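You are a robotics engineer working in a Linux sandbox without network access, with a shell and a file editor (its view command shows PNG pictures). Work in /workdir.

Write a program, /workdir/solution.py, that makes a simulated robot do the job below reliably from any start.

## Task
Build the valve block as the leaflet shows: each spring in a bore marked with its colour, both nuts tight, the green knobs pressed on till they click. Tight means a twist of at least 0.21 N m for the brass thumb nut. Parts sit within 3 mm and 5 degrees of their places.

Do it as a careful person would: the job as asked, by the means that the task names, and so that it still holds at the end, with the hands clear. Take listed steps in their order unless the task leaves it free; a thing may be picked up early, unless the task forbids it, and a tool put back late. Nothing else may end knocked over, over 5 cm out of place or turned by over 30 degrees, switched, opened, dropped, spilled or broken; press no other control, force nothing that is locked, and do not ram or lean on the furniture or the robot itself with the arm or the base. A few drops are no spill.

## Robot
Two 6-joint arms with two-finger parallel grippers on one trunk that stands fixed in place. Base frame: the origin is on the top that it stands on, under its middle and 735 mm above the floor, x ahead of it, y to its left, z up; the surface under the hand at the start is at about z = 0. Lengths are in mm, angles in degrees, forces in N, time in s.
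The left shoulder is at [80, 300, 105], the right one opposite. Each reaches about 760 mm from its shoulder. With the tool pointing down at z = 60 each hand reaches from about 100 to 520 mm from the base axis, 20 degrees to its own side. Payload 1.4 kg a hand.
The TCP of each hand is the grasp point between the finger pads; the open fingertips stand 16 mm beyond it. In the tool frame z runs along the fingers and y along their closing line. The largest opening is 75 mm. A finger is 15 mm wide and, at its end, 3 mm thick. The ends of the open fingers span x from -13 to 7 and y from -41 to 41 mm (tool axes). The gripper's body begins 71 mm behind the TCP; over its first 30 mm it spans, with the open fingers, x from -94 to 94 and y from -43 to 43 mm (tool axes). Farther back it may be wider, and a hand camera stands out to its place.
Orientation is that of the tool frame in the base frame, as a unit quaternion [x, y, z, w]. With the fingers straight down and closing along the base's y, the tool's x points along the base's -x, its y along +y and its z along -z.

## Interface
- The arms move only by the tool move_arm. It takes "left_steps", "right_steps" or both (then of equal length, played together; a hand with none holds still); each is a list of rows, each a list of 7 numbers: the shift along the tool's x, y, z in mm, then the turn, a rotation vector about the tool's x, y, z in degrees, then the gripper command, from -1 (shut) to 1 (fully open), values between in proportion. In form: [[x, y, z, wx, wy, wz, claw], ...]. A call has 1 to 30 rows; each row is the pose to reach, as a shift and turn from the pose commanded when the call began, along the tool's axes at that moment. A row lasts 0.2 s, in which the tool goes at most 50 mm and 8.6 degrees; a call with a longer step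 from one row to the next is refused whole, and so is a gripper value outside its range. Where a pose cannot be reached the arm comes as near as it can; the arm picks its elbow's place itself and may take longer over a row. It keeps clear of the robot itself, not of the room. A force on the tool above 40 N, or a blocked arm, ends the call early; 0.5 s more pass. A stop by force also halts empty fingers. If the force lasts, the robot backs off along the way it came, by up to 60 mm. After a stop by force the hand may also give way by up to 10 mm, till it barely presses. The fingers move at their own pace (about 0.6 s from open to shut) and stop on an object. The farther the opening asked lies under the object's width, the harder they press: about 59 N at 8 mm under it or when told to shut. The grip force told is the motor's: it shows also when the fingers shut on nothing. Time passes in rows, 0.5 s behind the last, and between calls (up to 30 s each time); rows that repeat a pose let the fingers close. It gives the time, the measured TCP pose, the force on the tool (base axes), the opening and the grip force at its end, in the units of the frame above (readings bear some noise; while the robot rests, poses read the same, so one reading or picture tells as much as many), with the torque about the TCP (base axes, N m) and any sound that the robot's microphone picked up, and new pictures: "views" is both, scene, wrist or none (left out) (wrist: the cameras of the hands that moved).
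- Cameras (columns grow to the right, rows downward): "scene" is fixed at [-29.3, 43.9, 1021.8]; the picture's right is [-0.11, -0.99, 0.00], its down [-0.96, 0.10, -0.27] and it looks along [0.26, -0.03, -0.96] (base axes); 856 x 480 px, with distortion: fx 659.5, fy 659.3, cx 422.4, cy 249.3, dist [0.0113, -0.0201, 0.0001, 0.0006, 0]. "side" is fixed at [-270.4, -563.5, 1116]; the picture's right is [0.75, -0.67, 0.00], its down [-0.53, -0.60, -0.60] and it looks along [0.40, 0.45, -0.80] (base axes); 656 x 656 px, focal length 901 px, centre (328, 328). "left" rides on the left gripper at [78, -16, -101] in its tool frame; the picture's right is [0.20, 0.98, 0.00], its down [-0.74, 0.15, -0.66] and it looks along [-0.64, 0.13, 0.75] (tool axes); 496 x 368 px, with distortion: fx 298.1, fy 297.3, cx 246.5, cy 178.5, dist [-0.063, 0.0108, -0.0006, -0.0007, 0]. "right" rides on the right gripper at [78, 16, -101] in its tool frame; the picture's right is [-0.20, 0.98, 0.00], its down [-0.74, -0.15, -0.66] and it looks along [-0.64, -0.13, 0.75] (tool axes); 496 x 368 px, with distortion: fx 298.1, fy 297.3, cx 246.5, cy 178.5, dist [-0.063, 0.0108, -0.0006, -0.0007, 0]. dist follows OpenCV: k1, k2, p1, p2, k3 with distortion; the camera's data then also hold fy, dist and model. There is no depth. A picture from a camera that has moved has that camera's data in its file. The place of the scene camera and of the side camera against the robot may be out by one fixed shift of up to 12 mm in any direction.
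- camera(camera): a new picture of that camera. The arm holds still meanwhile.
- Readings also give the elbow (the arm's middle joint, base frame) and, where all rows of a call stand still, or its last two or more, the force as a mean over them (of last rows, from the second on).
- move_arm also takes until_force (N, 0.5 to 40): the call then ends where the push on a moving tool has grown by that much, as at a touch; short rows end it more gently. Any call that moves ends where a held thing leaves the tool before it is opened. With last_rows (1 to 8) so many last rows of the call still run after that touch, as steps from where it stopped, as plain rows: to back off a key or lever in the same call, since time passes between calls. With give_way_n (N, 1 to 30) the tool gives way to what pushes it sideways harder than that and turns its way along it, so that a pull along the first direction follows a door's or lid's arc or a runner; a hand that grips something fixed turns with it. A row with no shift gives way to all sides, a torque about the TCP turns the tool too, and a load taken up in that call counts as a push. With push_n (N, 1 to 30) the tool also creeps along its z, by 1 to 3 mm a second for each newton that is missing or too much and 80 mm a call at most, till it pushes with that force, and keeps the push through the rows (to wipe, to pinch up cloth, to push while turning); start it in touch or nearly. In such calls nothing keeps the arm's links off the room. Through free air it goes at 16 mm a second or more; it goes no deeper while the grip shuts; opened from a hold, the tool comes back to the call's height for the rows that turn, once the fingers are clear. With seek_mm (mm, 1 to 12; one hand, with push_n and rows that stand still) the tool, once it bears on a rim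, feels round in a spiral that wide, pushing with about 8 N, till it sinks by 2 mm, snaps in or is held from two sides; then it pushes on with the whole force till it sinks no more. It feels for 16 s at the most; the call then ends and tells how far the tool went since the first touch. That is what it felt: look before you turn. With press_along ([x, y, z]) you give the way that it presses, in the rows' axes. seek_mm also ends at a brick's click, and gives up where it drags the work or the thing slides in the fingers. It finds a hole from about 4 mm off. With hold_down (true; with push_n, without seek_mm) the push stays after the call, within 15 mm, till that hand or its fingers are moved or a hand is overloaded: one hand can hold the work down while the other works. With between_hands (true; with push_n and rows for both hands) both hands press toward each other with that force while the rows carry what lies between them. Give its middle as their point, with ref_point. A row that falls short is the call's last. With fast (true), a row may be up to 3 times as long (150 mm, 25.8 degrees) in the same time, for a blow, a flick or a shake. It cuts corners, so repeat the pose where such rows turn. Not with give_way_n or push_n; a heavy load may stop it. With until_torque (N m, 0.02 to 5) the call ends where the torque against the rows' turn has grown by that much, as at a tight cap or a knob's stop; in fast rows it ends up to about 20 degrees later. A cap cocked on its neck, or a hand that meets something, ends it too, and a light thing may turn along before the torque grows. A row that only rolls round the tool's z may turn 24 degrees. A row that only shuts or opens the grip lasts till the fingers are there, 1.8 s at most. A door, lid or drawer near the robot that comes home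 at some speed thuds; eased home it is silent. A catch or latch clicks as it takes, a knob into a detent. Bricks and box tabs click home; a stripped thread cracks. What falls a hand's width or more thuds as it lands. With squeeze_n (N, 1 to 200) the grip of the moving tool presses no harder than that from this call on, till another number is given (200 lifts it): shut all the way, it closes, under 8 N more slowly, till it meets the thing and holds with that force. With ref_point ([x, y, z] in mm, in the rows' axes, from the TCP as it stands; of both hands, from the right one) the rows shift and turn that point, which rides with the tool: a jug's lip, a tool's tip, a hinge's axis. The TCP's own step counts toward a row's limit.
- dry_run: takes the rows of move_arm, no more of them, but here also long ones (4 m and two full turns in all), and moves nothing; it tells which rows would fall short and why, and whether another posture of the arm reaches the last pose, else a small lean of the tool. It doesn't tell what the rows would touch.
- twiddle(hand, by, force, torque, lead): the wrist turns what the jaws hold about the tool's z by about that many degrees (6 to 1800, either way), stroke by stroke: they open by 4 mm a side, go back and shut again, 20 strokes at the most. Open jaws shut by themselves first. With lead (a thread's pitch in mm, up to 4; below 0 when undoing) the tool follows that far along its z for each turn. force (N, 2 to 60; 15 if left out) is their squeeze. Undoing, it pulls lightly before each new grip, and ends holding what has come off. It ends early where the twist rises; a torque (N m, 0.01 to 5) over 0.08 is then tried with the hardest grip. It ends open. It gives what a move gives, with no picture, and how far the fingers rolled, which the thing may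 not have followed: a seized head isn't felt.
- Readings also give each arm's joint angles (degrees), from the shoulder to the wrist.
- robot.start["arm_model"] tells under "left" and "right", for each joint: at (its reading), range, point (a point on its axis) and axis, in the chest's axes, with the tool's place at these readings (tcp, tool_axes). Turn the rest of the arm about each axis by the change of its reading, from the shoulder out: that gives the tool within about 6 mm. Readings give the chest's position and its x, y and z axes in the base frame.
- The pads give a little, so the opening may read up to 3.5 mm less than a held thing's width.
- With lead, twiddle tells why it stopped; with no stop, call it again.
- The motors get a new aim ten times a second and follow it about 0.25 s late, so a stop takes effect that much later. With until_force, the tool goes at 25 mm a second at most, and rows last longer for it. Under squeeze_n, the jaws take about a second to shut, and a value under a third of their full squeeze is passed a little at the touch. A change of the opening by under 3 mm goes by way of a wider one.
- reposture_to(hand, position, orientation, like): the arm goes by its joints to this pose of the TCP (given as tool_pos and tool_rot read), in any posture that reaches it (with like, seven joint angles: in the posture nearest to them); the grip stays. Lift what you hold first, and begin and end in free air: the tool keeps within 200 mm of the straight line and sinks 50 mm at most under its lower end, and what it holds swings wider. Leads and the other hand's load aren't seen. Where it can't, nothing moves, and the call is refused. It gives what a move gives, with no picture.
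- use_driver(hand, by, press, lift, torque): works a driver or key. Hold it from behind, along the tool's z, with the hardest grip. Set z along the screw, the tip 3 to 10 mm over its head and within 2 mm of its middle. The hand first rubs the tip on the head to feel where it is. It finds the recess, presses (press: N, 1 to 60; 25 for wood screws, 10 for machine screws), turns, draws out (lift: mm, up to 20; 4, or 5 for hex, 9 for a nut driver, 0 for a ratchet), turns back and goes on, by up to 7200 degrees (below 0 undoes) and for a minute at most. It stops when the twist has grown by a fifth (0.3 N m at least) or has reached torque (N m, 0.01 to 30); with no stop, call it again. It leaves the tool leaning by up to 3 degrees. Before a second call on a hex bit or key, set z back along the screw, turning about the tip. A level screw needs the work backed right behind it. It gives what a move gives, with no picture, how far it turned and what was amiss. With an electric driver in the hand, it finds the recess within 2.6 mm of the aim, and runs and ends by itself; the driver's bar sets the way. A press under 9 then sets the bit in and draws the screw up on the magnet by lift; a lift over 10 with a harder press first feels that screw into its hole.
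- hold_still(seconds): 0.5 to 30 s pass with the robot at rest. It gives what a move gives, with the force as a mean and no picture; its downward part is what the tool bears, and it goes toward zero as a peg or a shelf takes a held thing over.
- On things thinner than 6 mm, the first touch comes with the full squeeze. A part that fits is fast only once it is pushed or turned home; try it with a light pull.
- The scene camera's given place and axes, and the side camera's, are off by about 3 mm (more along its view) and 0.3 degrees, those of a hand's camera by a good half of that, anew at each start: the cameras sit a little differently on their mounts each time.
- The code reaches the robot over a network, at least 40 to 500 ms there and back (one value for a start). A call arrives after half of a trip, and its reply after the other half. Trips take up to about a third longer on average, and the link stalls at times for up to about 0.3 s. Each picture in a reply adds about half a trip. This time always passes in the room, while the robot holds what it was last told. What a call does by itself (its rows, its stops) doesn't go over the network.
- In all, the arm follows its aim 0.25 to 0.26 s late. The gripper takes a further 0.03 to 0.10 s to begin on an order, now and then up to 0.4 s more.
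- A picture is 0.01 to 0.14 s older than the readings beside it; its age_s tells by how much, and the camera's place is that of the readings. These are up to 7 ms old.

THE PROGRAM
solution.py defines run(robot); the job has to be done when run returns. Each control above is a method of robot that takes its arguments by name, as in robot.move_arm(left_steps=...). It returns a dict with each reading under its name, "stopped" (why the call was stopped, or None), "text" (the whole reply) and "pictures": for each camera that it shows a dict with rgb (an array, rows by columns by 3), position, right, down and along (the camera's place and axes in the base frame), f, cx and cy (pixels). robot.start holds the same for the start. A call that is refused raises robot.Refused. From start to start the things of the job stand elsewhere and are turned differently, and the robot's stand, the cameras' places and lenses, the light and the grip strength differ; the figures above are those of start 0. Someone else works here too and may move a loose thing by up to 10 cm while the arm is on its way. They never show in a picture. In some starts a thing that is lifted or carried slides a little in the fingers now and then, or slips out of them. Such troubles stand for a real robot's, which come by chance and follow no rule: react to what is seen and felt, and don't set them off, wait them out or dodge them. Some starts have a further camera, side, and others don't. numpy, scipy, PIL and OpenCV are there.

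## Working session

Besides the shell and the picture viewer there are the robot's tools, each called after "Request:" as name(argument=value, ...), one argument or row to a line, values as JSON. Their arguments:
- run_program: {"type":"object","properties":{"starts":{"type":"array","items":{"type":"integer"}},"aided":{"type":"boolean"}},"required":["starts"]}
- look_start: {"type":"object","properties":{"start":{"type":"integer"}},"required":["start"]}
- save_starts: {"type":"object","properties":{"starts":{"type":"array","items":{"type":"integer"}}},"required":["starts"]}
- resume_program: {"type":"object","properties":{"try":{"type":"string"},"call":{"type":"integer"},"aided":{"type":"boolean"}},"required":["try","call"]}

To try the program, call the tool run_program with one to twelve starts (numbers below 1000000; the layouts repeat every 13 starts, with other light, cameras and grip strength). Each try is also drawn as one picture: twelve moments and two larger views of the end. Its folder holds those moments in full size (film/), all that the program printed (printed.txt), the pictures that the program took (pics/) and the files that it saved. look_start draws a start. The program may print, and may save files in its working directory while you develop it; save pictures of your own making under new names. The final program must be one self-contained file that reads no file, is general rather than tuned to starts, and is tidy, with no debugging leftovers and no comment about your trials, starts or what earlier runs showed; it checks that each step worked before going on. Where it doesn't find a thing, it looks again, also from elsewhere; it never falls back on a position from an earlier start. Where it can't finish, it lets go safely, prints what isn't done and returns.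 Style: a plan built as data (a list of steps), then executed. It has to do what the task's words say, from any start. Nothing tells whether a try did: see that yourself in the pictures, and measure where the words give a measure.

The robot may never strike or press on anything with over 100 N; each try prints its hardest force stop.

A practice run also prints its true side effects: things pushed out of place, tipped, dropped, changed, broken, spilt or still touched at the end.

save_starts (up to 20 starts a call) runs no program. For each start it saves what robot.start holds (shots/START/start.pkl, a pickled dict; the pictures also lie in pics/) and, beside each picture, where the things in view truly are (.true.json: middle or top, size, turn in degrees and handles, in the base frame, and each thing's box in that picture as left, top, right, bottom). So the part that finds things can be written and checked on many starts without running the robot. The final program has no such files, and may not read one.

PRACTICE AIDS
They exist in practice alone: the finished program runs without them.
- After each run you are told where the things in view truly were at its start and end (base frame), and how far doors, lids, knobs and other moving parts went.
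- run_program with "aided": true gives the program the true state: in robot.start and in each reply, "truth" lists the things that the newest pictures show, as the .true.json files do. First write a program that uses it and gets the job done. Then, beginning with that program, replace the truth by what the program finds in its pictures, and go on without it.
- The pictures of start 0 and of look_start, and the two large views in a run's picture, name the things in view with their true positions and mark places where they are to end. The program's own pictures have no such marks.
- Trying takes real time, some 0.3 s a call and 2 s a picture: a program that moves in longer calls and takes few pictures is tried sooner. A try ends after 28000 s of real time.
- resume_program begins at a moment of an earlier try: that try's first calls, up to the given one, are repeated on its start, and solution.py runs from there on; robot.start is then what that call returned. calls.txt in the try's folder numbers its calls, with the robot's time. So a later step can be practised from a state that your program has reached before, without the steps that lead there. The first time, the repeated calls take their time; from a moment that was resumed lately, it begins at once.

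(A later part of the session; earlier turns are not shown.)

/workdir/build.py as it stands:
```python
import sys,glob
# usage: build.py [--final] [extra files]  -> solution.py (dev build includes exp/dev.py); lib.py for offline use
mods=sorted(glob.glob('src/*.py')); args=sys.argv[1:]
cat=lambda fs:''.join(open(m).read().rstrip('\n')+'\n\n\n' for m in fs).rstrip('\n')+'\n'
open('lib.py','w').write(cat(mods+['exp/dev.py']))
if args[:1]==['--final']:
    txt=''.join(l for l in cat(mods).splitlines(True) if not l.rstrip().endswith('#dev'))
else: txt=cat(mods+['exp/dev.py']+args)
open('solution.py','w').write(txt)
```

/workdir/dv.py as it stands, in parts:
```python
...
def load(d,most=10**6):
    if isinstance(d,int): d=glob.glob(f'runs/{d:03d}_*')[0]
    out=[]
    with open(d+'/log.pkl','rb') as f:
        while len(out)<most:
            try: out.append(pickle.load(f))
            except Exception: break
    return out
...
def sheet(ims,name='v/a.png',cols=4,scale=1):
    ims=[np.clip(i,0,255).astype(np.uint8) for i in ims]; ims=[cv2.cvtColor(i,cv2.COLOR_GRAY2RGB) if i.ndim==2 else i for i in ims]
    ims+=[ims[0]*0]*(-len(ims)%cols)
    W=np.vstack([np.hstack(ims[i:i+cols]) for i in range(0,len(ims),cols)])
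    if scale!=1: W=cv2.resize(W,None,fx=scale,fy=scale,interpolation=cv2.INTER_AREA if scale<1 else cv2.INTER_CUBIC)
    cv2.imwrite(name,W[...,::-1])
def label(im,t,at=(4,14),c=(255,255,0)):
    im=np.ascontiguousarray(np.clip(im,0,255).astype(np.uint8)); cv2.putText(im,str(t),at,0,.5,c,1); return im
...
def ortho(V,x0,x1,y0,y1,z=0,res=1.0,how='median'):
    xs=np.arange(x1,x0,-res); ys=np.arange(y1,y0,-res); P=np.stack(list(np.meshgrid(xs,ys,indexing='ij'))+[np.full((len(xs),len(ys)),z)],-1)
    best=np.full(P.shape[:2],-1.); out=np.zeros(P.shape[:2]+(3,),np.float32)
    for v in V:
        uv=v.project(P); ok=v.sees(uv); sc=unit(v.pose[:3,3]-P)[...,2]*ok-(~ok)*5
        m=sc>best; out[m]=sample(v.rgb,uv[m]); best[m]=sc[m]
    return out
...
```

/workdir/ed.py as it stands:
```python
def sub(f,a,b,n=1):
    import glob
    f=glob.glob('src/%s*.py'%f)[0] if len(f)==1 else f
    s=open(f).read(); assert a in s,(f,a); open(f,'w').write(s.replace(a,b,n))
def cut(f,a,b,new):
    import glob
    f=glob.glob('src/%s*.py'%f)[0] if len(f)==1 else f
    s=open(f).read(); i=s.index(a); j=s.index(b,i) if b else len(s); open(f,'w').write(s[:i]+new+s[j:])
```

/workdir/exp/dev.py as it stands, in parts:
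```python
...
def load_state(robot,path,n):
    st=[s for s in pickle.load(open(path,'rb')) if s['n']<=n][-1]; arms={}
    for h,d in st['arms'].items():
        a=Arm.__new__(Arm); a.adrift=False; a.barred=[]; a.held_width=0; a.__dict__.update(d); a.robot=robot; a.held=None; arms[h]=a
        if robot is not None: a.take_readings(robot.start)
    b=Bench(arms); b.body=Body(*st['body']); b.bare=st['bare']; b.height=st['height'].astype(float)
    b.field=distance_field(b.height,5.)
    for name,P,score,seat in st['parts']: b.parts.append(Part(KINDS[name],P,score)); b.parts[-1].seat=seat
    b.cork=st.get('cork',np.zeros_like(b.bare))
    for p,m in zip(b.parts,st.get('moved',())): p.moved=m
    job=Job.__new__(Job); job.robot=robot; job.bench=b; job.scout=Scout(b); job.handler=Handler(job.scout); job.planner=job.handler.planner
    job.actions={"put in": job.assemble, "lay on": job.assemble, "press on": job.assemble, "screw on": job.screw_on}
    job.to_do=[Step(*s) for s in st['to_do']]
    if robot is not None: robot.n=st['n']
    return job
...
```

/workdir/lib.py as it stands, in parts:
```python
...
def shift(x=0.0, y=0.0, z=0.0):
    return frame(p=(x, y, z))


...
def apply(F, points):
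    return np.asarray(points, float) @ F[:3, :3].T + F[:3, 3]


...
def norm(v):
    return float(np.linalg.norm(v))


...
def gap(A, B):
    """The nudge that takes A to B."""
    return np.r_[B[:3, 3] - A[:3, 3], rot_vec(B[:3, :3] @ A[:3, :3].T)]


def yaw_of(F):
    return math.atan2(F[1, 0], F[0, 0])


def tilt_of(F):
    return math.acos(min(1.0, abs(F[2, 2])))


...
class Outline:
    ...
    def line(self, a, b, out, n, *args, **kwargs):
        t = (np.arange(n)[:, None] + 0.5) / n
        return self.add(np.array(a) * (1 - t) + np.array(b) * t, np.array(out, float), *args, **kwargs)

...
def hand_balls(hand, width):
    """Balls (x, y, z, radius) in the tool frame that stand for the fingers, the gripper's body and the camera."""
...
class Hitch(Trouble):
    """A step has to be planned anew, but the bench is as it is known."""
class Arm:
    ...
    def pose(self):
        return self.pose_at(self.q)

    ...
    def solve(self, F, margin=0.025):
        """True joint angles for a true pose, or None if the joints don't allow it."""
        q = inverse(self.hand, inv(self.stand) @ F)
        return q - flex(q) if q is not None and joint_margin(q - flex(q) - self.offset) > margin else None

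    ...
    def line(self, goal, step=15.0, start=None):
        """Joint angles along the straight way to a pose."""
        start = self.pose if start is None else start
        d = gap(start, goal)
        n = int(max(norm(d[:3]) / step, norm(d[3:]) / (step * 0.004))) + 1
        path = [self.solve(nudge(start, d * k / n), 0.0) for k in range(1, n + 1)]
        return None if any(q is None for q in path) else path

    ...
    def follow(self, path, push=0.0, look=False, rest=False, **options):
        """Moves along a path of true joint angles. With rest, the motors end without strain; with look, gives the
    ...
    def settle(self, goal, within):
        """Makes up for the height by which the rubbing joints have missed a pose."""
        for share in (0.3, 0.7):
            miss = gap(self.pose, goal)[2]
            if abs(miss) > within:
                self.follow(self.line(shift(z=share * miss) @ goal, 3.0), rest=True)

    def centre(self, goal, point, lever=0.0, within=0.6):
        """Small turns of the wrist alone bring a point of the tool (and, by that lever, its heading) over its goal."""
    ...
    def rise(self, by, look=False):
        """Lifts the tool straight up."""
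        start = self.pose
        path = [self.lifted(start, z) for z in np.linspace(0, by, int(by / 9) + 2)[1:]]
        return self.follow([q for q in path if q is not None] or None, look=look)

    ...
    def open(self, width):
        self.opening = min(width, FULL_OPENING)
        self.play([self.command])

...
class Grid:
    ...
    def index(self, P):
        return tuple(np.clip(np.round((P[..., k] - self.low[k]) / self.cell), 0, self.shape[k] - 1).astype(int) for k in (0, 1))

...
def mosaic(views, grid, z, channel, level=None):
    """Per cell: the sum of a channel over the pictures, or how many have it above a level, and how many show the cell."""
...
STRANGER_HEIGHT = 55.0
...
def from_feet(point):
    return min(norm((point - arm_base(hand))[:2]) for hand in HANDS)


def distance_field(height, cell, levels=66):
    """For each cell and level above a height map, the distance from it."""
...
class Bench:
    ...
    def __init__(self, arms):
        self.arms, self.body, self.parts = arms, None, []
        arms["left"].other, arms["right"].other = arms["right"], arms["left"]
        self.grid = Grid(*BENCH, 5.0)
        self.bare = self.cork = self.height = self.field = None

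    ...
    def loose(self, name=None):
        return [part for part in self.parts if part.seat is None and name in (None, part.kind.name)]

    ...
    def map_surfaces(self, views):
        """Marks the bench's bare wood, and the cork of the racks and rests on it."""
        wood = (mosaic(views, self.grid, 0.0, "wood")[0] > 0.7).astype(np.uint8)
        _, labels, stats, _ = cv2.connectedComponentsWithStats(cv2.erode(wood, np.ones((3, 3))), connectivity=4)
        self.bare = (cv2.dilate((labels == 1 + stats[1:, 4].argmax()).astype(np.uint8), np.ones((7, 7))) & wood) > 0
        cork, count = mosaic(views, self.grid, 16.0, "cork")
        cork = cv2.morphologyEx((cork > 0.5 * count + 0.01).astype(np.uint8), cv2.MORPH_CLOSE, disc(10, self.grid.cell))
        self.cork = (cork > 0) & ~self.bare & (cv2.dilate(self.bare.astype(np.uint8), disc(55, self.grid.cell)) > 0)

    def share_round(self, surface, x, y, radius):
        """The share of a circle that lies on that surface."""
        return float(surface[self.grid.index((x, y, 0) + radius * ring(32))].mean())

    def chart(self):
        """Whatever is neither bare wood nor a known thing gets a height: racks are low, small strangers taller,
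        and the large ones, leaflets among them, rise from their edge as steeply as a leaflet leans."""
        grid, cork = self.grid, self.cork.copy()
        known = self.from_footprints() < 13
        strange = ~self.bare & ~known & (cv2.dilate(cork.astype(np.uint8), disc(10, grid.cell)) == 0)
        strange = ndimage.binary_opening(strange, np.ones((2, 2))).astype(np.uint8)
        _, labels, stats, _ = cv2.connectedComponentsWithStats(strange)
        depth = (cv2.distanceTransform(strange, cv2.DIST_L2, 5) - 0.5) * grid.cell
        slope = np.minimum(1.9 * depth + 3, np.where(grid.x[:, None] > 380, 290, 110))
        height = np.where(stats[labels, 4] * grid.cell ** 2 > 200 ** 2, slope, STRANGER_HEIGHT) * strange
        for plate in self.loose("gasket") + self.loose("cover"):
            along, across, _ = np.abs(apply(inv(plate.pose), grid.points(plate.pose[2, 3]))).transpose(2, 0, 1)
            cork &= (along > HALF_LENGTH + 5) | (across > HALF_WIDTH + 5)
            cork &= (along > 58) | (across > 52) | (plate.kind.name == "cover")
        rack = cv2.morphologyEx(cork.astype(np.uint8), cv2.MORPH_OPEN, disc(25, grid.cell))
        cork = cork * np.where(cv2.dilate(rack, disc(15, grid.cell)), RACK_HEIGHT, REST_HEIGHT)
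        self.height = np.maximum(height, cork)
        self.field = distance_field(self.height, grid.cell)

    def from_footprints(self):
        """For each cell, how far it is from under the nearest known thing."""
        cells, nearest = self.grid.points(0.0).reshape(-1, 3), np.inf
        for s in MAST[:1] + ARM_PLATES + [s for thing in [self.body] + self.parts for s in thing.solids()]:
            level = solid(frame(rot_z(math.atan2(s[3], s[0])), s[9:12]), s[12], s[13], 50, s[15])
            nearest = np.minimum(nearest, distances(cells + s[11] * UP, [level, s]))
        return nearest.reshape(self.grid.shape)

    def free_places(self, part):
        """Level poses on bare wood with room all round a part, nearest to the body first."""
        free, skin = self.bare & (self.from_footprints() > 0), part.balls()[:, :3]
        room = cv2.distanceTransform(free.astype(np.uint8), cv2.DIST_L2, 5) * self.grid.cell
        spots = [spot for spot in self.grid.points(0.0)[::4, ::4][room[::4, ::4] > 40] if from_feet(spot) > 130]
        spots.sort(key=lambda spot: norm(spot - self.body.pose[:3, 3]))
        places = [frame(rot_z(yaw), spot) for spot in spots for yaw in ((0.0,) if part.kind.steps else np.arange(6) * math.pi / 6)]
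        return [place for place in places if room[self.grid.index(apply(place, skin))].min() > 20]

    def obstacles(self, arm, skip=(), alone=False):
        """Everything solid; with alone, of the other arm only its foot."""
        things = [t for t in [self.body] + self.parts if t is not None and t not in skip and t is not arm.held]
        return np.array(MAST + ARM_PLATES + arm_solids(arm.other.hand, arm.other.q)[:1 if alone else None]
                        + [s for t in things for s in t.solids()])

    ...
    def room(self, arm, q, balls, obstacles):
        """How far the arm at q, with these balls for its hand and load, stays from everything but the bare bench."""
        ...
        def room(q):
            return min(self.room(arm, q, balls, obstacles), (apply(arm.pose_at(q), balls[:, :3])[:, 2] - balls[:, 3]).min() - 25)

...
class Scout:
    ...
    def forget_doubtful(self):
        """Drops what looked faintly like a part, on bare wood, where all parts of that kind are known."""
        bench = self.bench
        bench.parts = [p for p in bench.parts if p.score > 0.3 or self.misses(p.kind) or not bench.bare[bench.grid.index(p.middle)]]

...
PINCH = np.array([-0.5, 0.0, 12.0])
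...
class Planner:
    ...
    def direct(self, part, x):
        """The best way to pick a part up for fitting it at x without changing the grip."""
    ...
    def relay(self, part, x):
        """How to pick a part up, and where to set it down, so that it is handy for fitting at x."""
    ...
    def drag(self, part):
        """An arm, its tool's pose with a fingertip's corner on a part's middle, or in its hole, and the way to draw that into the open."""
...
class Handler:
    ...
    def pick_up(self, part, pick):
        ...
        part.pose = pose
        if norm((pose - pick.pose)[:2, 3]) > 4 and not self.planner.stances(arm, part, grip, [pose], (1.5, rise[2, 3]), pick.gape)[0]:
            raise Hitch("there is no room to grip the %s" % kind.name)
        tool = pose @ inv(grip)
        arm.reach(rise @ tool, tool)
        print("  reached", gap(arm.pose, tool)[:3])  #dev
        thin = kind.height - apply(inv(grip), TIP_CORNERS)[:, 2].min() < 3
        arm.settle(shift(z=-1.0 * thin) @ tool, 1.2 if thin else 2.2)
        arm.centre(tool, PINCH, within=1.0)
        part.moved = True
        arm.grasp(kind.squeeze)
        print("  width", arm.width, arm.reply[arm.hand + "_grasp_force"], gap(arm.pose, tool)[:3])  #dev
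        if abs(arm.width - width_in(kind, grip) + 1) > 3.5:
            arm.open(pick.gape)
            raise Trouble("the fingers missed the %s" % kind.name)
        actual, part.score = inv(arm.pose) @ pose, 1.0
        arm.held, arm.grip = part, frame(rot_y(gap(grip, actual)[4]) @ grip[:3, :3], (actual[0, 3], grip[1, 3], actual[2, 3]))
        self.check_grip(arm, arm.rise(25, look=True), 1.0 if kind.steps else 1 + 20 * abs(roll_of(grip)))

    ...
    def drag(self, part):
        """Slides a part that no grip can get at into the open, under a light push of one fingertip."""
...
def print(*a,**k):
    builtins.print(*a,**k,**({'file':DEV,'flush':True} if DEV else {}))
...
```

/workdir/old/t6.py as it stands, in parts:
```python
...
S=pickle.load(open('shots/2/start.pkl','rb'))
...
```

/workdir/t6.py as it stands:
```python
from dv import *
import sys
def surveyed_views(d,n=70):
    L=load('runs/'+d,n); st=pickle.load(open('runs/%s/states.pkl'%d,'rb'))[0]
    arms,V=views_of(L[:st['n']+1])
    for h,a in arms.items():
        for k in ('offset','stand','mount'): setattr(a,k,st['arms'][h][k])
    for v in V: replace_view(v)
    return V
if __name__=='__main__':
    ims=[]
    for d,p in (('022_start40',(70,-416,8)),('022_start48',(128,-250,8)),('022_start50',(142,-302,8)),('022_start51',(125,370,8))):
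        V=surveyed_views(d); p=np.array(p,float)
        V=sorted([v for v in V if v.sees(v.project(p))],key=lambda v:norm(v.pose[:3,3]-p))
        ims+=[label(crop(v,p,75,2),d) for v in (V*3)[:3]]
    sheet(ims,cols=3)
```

View /workdir/v/a.png

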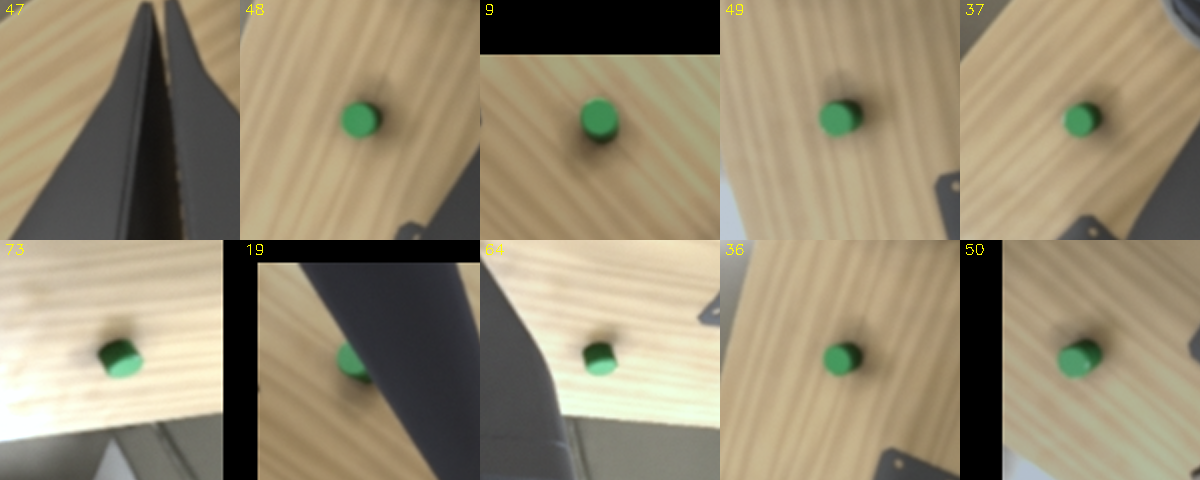

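```bash
cd /workdir && cat > e.py <<'E'
from ed import *
sub('i','''        cork, count = mosaic(views, self.grid, 16.0, "cork")
''','''        self.steel = self.steel_tops(views)
        cork, count = mosaic(views, self.grid, 16.0, "cork")
''')
sub('i','''    def share_round(''','''    def steel_tops(self, views):
        """Low things of steel, whose sides mirror the wood."""
        (wood, count), (steel, _) = (mosaic(views, self.grid, 20.0, channel) for channel in ("wood", "steel"))
        _, labels, stats, _ = cv2.connectedComponentsWithStats((wood <= 0.15 * count).astype(np.uint8), connectivity=4)
        return (labels > 0) & (stats[labels, 4] * self.grid.cell ** 2 < 200 ** 2) & (steel > 0.4 * count + 0.5)

    def share_round(''')
sub('i','self.bare = self.cork = self.height','self.bare = self.steel = self.cork = self.height')
sub('i','strange = ~self.bare & ~known','strange = (~self.bare | self.steel) & ~known')
sub('i','free, skin = self.bare & (self.from_footprints() > 0)','free, skin = self.bare & (self.height == 0) & (self.from_footprints() > 0)')
sub('i','''    def from_footprints(self):''','''    def chart_under(self, arm):
        """Something unseen bears the hand: takes all that is low under it, away from the fingertips, for a stranger."""
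        balls = arm.balls()
        for point, radius in zip(apply(arm.pose, balls[:, :3]), balls[:, 3]):
            if norm((point - arm.pose[:3, 3])[:2]) > 40 and point[2] - radius < STRANGER_HEIGHT + 10:
                self.height[self.grid.index(point)] = max(self.height[self.grid.index(point)], point[2] - radius + 5)
        self.field = distance_field(self.height, self.grid.cell)

    def from_footprints(self):''')
sub('d','''            if abs(miss) > within:
                self.follow(self.line(shift(z=share * miss) @ goal, 3.0), rest=True)
''','''            if abs(miss) > within and not self.held_up(goal):
                self.follow(self.line(shift(z=share * miss) @ goal, 3.0), rest=True)

    def held_up(self, goal):
        """Whether the hand rests on something above a pose."""
        return gap(self.pose, goal)[2] < -4.5 and self.reply[self.hand + "_ft_force"][2] > 6
''')
sub('l','''        arm.centre(tool, PINCH, within=1.0)
        part.moved = True
''','''        part.moved = True
        if arm.held_up(tool):
            self.bench.chart_under(arm)
            arm.rise(20)
            raise Hitch("something is in the hand's way")
        arm.centre(tool, PINCH, within=1.0)
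''')
sub('exp/dev.py',"b.cork=st.get('cork',np.zeros_like(b.bare))","b.cork=st.get('cork',np.zeros_like(b.bare)); b.steel=np.zeros_like(b.bare)")
E
python3 e.py && python3 build.py && cat > t37.py <<'E'
from t6 import *
import sys
rows=[]
for s in map(int,sys.argv[1:]):
    d='037_start%d'%s; V=surveyed_views(d,90); st=pickle.load(open('runs/%s/states.pkl'%d,'rb'))[0]; job=load_state(None,'runs/%s/states.pkl'%d,st['n']); b=job.bench
    V=[v for v in V if st['arms'][v.arm.hand]['calibrated']]
    old=b.height.copy(); b.map_surfaces(V); b.chart()
    o=ortho(V,-130,720,-900,900,res=3.75)
    f=lambda m:cv2.resize(np.ascontiguousarray(m[::-1,::-1]).astype(np.float32),o.shape[1::-1],interpolation=cv2.INTER_NEAREST)
    o[f(b.height>old+20)>0]=(255,0,255); rows.append(label(o,s))
sheet(rows,cols=3)
E
python3 t37.py 78 79 80 81 82 83 84 85 86 87 88 89 && echo ok
```

```text
ok
```

View /workdir/v/a.png

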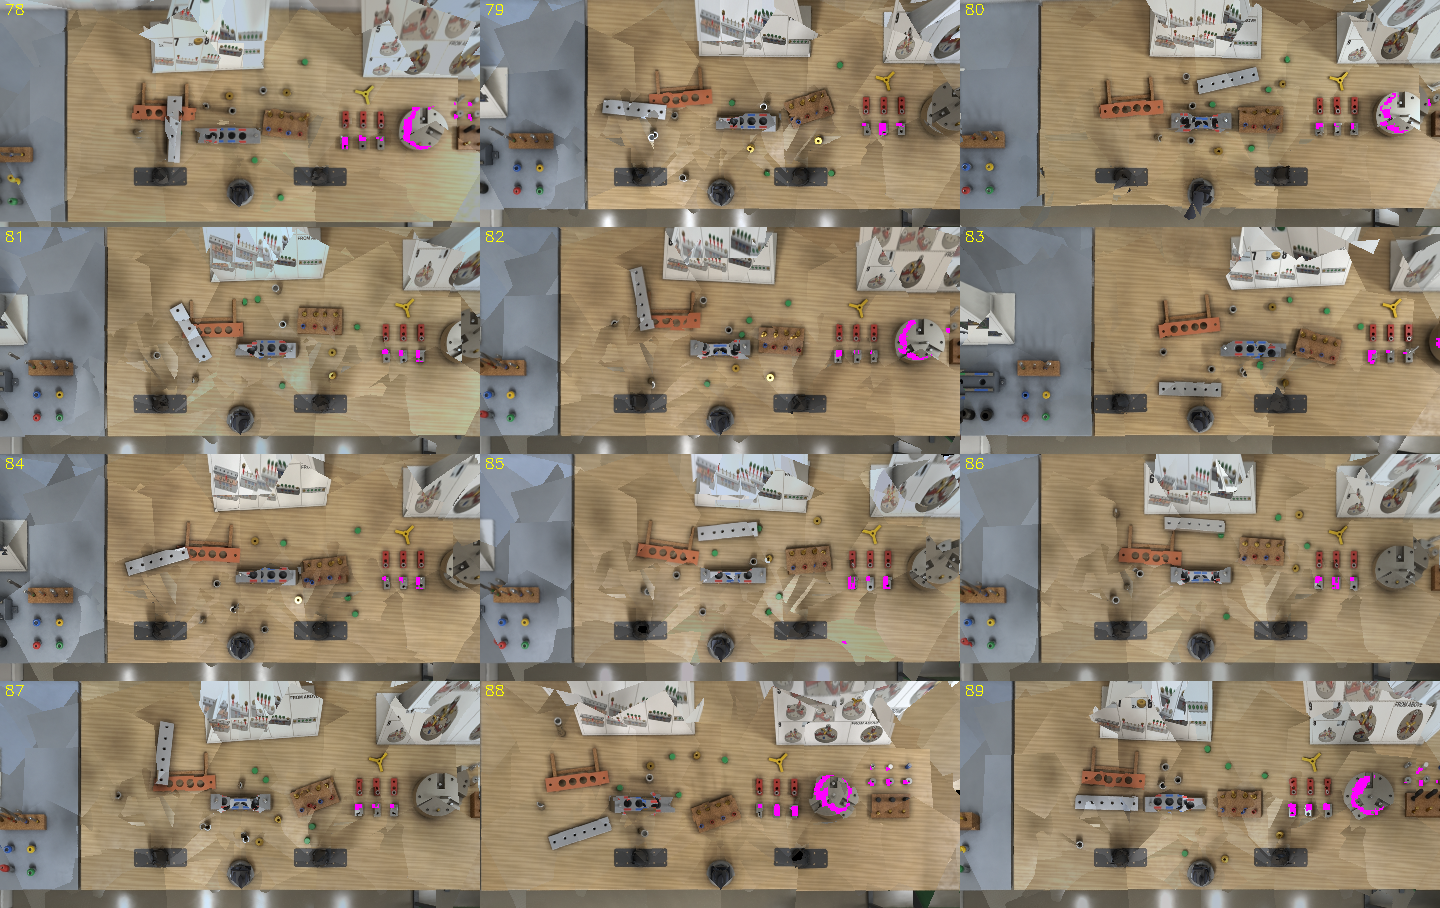

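```bash
cd /workdir && cat > t40.py <<'E'
from t6 import *
import sys
for s,run in ((89,'037'),(76,'029'),(63,None)):
    if not run: continue
    d='%s_start%d'%(run,s); V=surveyed_views(d,90); S=pickle.load(open('runs/%s/states.pkl'%d,'rb')); job=load_state(None,'runs/%s/states.pkl'%d,S[0]['n']); b=job.bench
    b.map_surfaces(V); b.chart(); H=b.height
    st=[x for x in S if x['to_do'] and x['to_do'][0][1]=='nut'][-1]
    job=load_state(None,'runs/%s/states.pkl'%d,st['n']); b=job.bench; b.height=H; b.field=distance_field(H,5.); job.scout.forget_doubtful()
    part=min(b.loose('nut'),key=lambda p:from_feet(p.middle)); x=job.to_do[0].x
    p=job.planner.direct(part,x); print(s,part.middle,'direct',p.merit,p.merit and (p.arm.hand,np.degrees(tilt_of(p.grip)),np.degrees(yaw_of(p.pose))))
    r=job.planner.relay(part,x); p=r and r[0]; print('relay',p and (p.merit,p.arm.hand,np.degrees(tilt_of(p.grip)),np.degrees(yaw_of(p.pose))))
    arm,tool,way=job.planner.drag(part); print('drag',arm.hand,tool[:3,2],way,b.room(arm,arm.solve(tool),hand_balls(arm.hand,24.),b.obstacles(arm,[part],alone=True)))
    part.pose=shift(*way*.9)@part.pose; print('then',job.planner.direct(part,x).merit)
E
python3 t40.py; awk '/TROUBLE call 172/{p=1} /x=57.0/{if(p)exit} p' runs/037_start79/dev.txt | grep "examine\|relay\|pick\|width\|sight" | cut -c1-190
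```

```text
89 [ 145.73 -300.62    8.  ] direct 0.0 0.0
relay None
drag left [-0.23 -0.67 -0.7 ] [35.69 -4.7   0.  ] 15.433039579846955
then 0.611422321777955
76 [ 148. -300.    8.] direct 0.0 0.0
relay None
drag left [-0.23 -0.67 -0.7 ] [35.69  4.7   0.  ] 17.6016820386126
then 0.6113091470166045
  examine liner [249.25 230.52  12.51] [(0.79, array([247.76, 228.84,  12.5 ]), array([-0.83,  0.56, -0.  ]), -33)] call 235
## relay liner [247.76 228.84  12.5 ] [-0.83  0.56 -0.  ] -> [190.   -42.    11.56] [-0.  1. -0.] call 235
  pick liner left merit 0.06 score 0.84 [266.04 216.61  12.51] tilt 84 yaw -33 gape 43 call 235
  sight liner 0.71 77 [ 1.   -0.05  0.06] [ 0.    0.01 -1.31]
  width 24.3 55.3 [ 1.45 -0.64 -0.44]
  examine liner [190.38 -19.9   12.5 ] [(0.77, array([192.82, -19.16,  12.51]), array([ 0.01,  1.  , -0.  ]), -86)] call 254
## relay liner [192.82 -19.16  12.51] [ 0.01  1.   -0.  ] -> [ 344.14 -116.85   12.  ] [-0.64  0.77 -0.  ] call 254
  pick liner right merit 0.23 score 1.00 [192.62 -41.16  12.51] tilt 90 yaw -86 gape 62 call 254
  sight liner 0.67 56 [2.22 0.09 0.02] [-0.    0.    0.02]
  width 43.2 54.5 [0.02 0.66 0.19]
  examine liner [ 329.47 -100.24   12.5 ] [(0.8, array([ 326.88, -102.56,   12.5 ]), array([-0.64,  0.77, -0.  ]), -55)] call 268
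## relay liner [ 326.88 -102.56   12.5 ] [-0.64  0.77 -0.  ] -> [190. -60.  44.] [ 0.  0. -1.] call 268
  pick liner right merit 0.60 score 1.00 [ 340.98 -119.45   12.51] tilt 54 yaw -55 gape 43 call 268
  sight liner 0.72 63 [ 0.45 -0.83 -0.09] [-0.   -0.    0.24]
  width 24.1 55.2 [ 0.   -0.59  0.3 ]
  examine liner [190.76 -58.77  22.  ] [(0.87, array([190.01, -57.3 ,  22.01]), array([0., 0., 1.]), 1)] call 282
  pick liner right merit 0.96 score 1.00 [189.99 -57.3    0.01] tilt 0 yaw 81 gape 43 call 282
  sight liner 0.82 80 [0.89 0.23 0.05] [ 0.07 -0.09  0.  ]
  width 24.1 54.8 [0.31 0.7  0.39]
  pick liner left merit 0.92 score 0.86 [280. 172.   0.] tilt 0 yaw -30 gape 43 call 296
  sight liner 0.86 83 [ 0.67 -3.32  0.1 ] [0.   0.08 0.  ]
  width 24.0 54.4 [-0.94 -0.16  0.84]
  pick red spring right merit 0.87 score 0.97 [ 308. -398.   20.] tilt 0 yaw -20 gape 32 call 313
  sight red spring 0.9 38 [ 1.53  0.69 -0.05] [ 0.01 -0.01 -0.  ]
  width 12.7 32.6 [ 0.39  0.58 -0.96]
  pick blue spring right merit 0.86 score 0.91 [ 296. -362.   20.] tilt 0 yaw -10 gape 32 call 324
  sight blue spring 1.0 42 [ 1.07  1.3  -0.05] [ 0.01 -0.03 -0.  ]
  width 12.5 31.0 [ 0.41  0.17 -0.84]
  pick blue spring right merit 0.86 score 0.87 [ 268. -286.   20.] tilt 0 yaw 10 gape 32 call 336
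  sight blue spring 1.0 42 [ 3.11  1.47 -0.13] [ 0.01 -0.03  0.  ]
  width 12.7 32.6 [ 0.33 -0.19  0.68]
  pick red spring right merit 0.86 score 0.96 [ 282. -322.   20.] tilt 0 yaw 0 gape 32 call 345
  sight red spring 0.98 41 [ 2.08  0.08 -0.13] [ 0.01 -0.02  0.  ]
  width 12.3 31.4 [-0.32  0.5   0.44]
  pick spool right merit 0.97 score 0.94 [ 358. -382.    5.] tilt 0 yaw -10 gape 25 call 355
  sight spool 0.76 28 [0.44 0.85 0.01] [ 0.02 -0.01 -0.  ]
  width 6.5 46.0 [-0.58 -0.51  0.22]
  pick spool right merit 0.97 score 0.94 [ 320. -268.    5.] tilt 0 yaw 10 gape 25 call 369
  sight spool 0.76 28 [-0.09  0.71 -0.02] [ 0.02 -0.   -0.  ]
  width 6.7 44.8 [-0.56  0.12  0.15]
  pick spool right merit 0.97 score 0.94 [ 344. -344.    5.] tilt 0 yaw -10 gape 25 call 381
  sight spool 0.84 31 [1.45 1.02 0.09] [0.01 0.   0.  ]
  width 6.6 45.5 [-0.26  0.85 -1.23]
  pick spool right merit 0.97 score 0.93 [ 332. -306.    5.] tilt 0 yaw 0 gape 25 call 394
  sight spool 0.7 26 [0.53 0.61 0.03] [ 0.01  0.   -0.  ]
  width 6.8 46.7 [-0.97 -0.05 -1.38]
  examine gasket [348.5  150.65  21.14] [(0.62, array([347.87, 150.23,  22.17]), array([-0.01,  0.08,  1.  ]), 94)] call 414
  examine cover [310.02 324.36  14.61] [(0.57, array([310.28, 323.55,  14.38]), array([-0.01,  0.08,  1.  ]), 84)] call 418
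## relay cover [310.28 323.55  14.38] [-0.01  0.08  1.  ] -> [150. -20.   0.] [0. 0. 1.] call 418
  pick cover left merit 0.95 score 1.00 [310.32 323.06   8.4 ] tilt 0 yaw 84 gape 68 call 418
  sight cover 0.9 106 [ 0.35  1.58 -0.1 ] [-0.06  0.06  0.23]
  width 49.7 54.0 [ 0.26 -0.67  0.22]
  examine cover [149.64 -20.62   6.  ] [(0.87, array([149.81, -19.18,   5.64]), array([ 0., -0.,  1.]), -120)] call 434
  examine gasket [347.87 150.23  22.17] [(0.73, array([348.7 , 149.46,  14.61]), array([-0.,  0.,  1.]), 94)] call 440
  pick gasket left merit 0.60 score 1.00 [348.7  149.46  13.61] tilt 16 yaw -86 gape 68 call 440
  sight gasket 0.79 114 [0.19 0.74 0.02] [-0.22  0.02  0.16]
  width 49.3 21.8 [-0.71  0.12 -1.06]
  examine cover [149.81 -19.18   5.64] [(0.84, array([149.55, -18.99,   5.72]), array([-0.,  0.,  1.]), -120)] call 463
  pick cover right merit 0.96 score 1.00 [149.55 -19.    -0.28] tilt 0 yaw 60 gape 68 call 463
  sight cover 0.86 101 [ 1.6   0.12 -0.35] [ 0.06 -0.01 -0.26]
  width 49.3 55.1 [ 0.75 -0.62  0.11]
  pick nut right merit 0.98 score 0.88 [ 164.38 -112.64    0.  ] tilt 0 yaw 61 gape 45 call 480
  sight nut 0.89 49 [-0.31 -0.04 -0.13] [-0. -0.  0.]
  width 26.4 35.7 [0.36 0.18 0.74]
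  pick nut right merit 0.95 score 0.77 [ 198. -372.    0.] tilt 0 yaw -50 gape 45 call 621
  sight nut 0.87 48 [-0.21  1.42 -0.14] [ 0.   -0.01  0.  ]
  width 26.7 33.5 [ 0.43  0.7  -0.73]
  pick knob right merit 0.97 score 0.98 [336. -44.   0.] tilt 0 yaw 40 gape 40 call 775
  sight knob 0.88 46 [-0.8  -0.39 -0.01] [0.01 0.   0.  ]
  width 20.9 55.0 [ 0.07 -0.03 -0.67]
  pick knob right merit 0.97 score 0.97 [ 472. -448.    0.] tilt 0 yaw -20 gape 40 call 791
  sight knob 0.96 50 [ 2.07 -0.88  0.15] [ 0.    0.01 -0.  ]
  width 20.7 55.2 [-0.86 -0.18 -1.37]
  pick knob right merit 0.71 score 0.98 [  72. -172.    0.] tilt 16 yaw 70 gape 40 call 810
  sight knob 0.9 47 [ 0.13 -0.27  0.13] [ 0.  0. -0.]
  width 20.6 54.8 [-0.08  0.74  1.42]
## relay knob [  72.  -420.     7.5] [0. 0. 1.] -> [ 330.11 -100.07    0.18] [-0.02  0.01  1.  ] call 825
  pick knob right merit 0.60 score 0.90 [  72. -420.    0.] tilt 25 yaw -90 gape 40 call 825
  sight knob 1.0 38 [0.81 1.98 0.16] [-0.01  0.   -0.  ]
  width 19.9 55.1 [-0.14 -0.34 -0.26]
  examine knob [ 329.   -100.92    7.5 ] [(0.92, array([328.63, -99.3 ,   7.5 ]), array([ 0., -0.,  1.]), -7)] call 840
  pick knob right merit 0.96 score 1.00 [328.63 -99.29   0.  ] tilt 0 yaw 33 gape 40 call 840
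  sight knob 0.88 46 [ 0.36 -0.36  0.14] [ 0.01  0.   -0.  ]
  width 20.7 55.0 [0.38 0.18 0.01]
```

```bash
cd /workdir && ls && wc -l src/* solution.py && cat build.py
```

```text
bound.pkl
build.py
close.pkl
dv.py
e.py
ed.py
exp
lib.py
o0.txt
o1.txt
old
pics
pv.py
runs
shots
solution.py
src
start0
sv
t1.py
t10.py
t11.py
t12.py
t13.py
t14.py
t15.py
t16.py
t17.py
t18.py
t19.py
t2.py
t20.py
t21.py
t22.py
t23.py
t24.py
t25.py
t26.py
t27.py
t3.py
t33.py
t34.py
t35.py
t36.py
t37.py
t38.py
t39.py
t4.py
t40.py
t5.py
t6.py
t7.py
t8.py
t9.py
v
   173 src/a_geom.py
   286 src/b_view.py
   111 src/c_space.py
   240 src/d_arm.py
    62 src/e_block.py
    69 src/f_calibrate.py
   141 src/g_search.py
   229 src/h_parts.py
   200 src/i_bench.py
   237 src/j_survey.py
   232 src/k_plan.py
   314 src/l_handle.py
   168 src/m_job.py
  2546 solution.py
  5008 total
import sys,glob
# usage: build.py [--final] [extra files]  -> solution.py (dev build includes exp/dev.py); lib.py for offline use
mods=sorted(glob.glob('src/*.py')); args=sys.argv[1:]
cat=lambda fs:''.join(open(m).read().rstrip('\n')+'\n\n\n' for m in fs).rstrip('\n')+'\n'
open('lib.py','w').write(cat(mods+['exp/dev.py']))
if args[:1]==['--final']:
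    txt=''.join(l for l in cat(mods).splitlines(True) if not l.rstrip().endswith('#dev'))
else: txt=cat(mods+['exp/dev.py']+args)
open('solution.py','w').write(txt)
```

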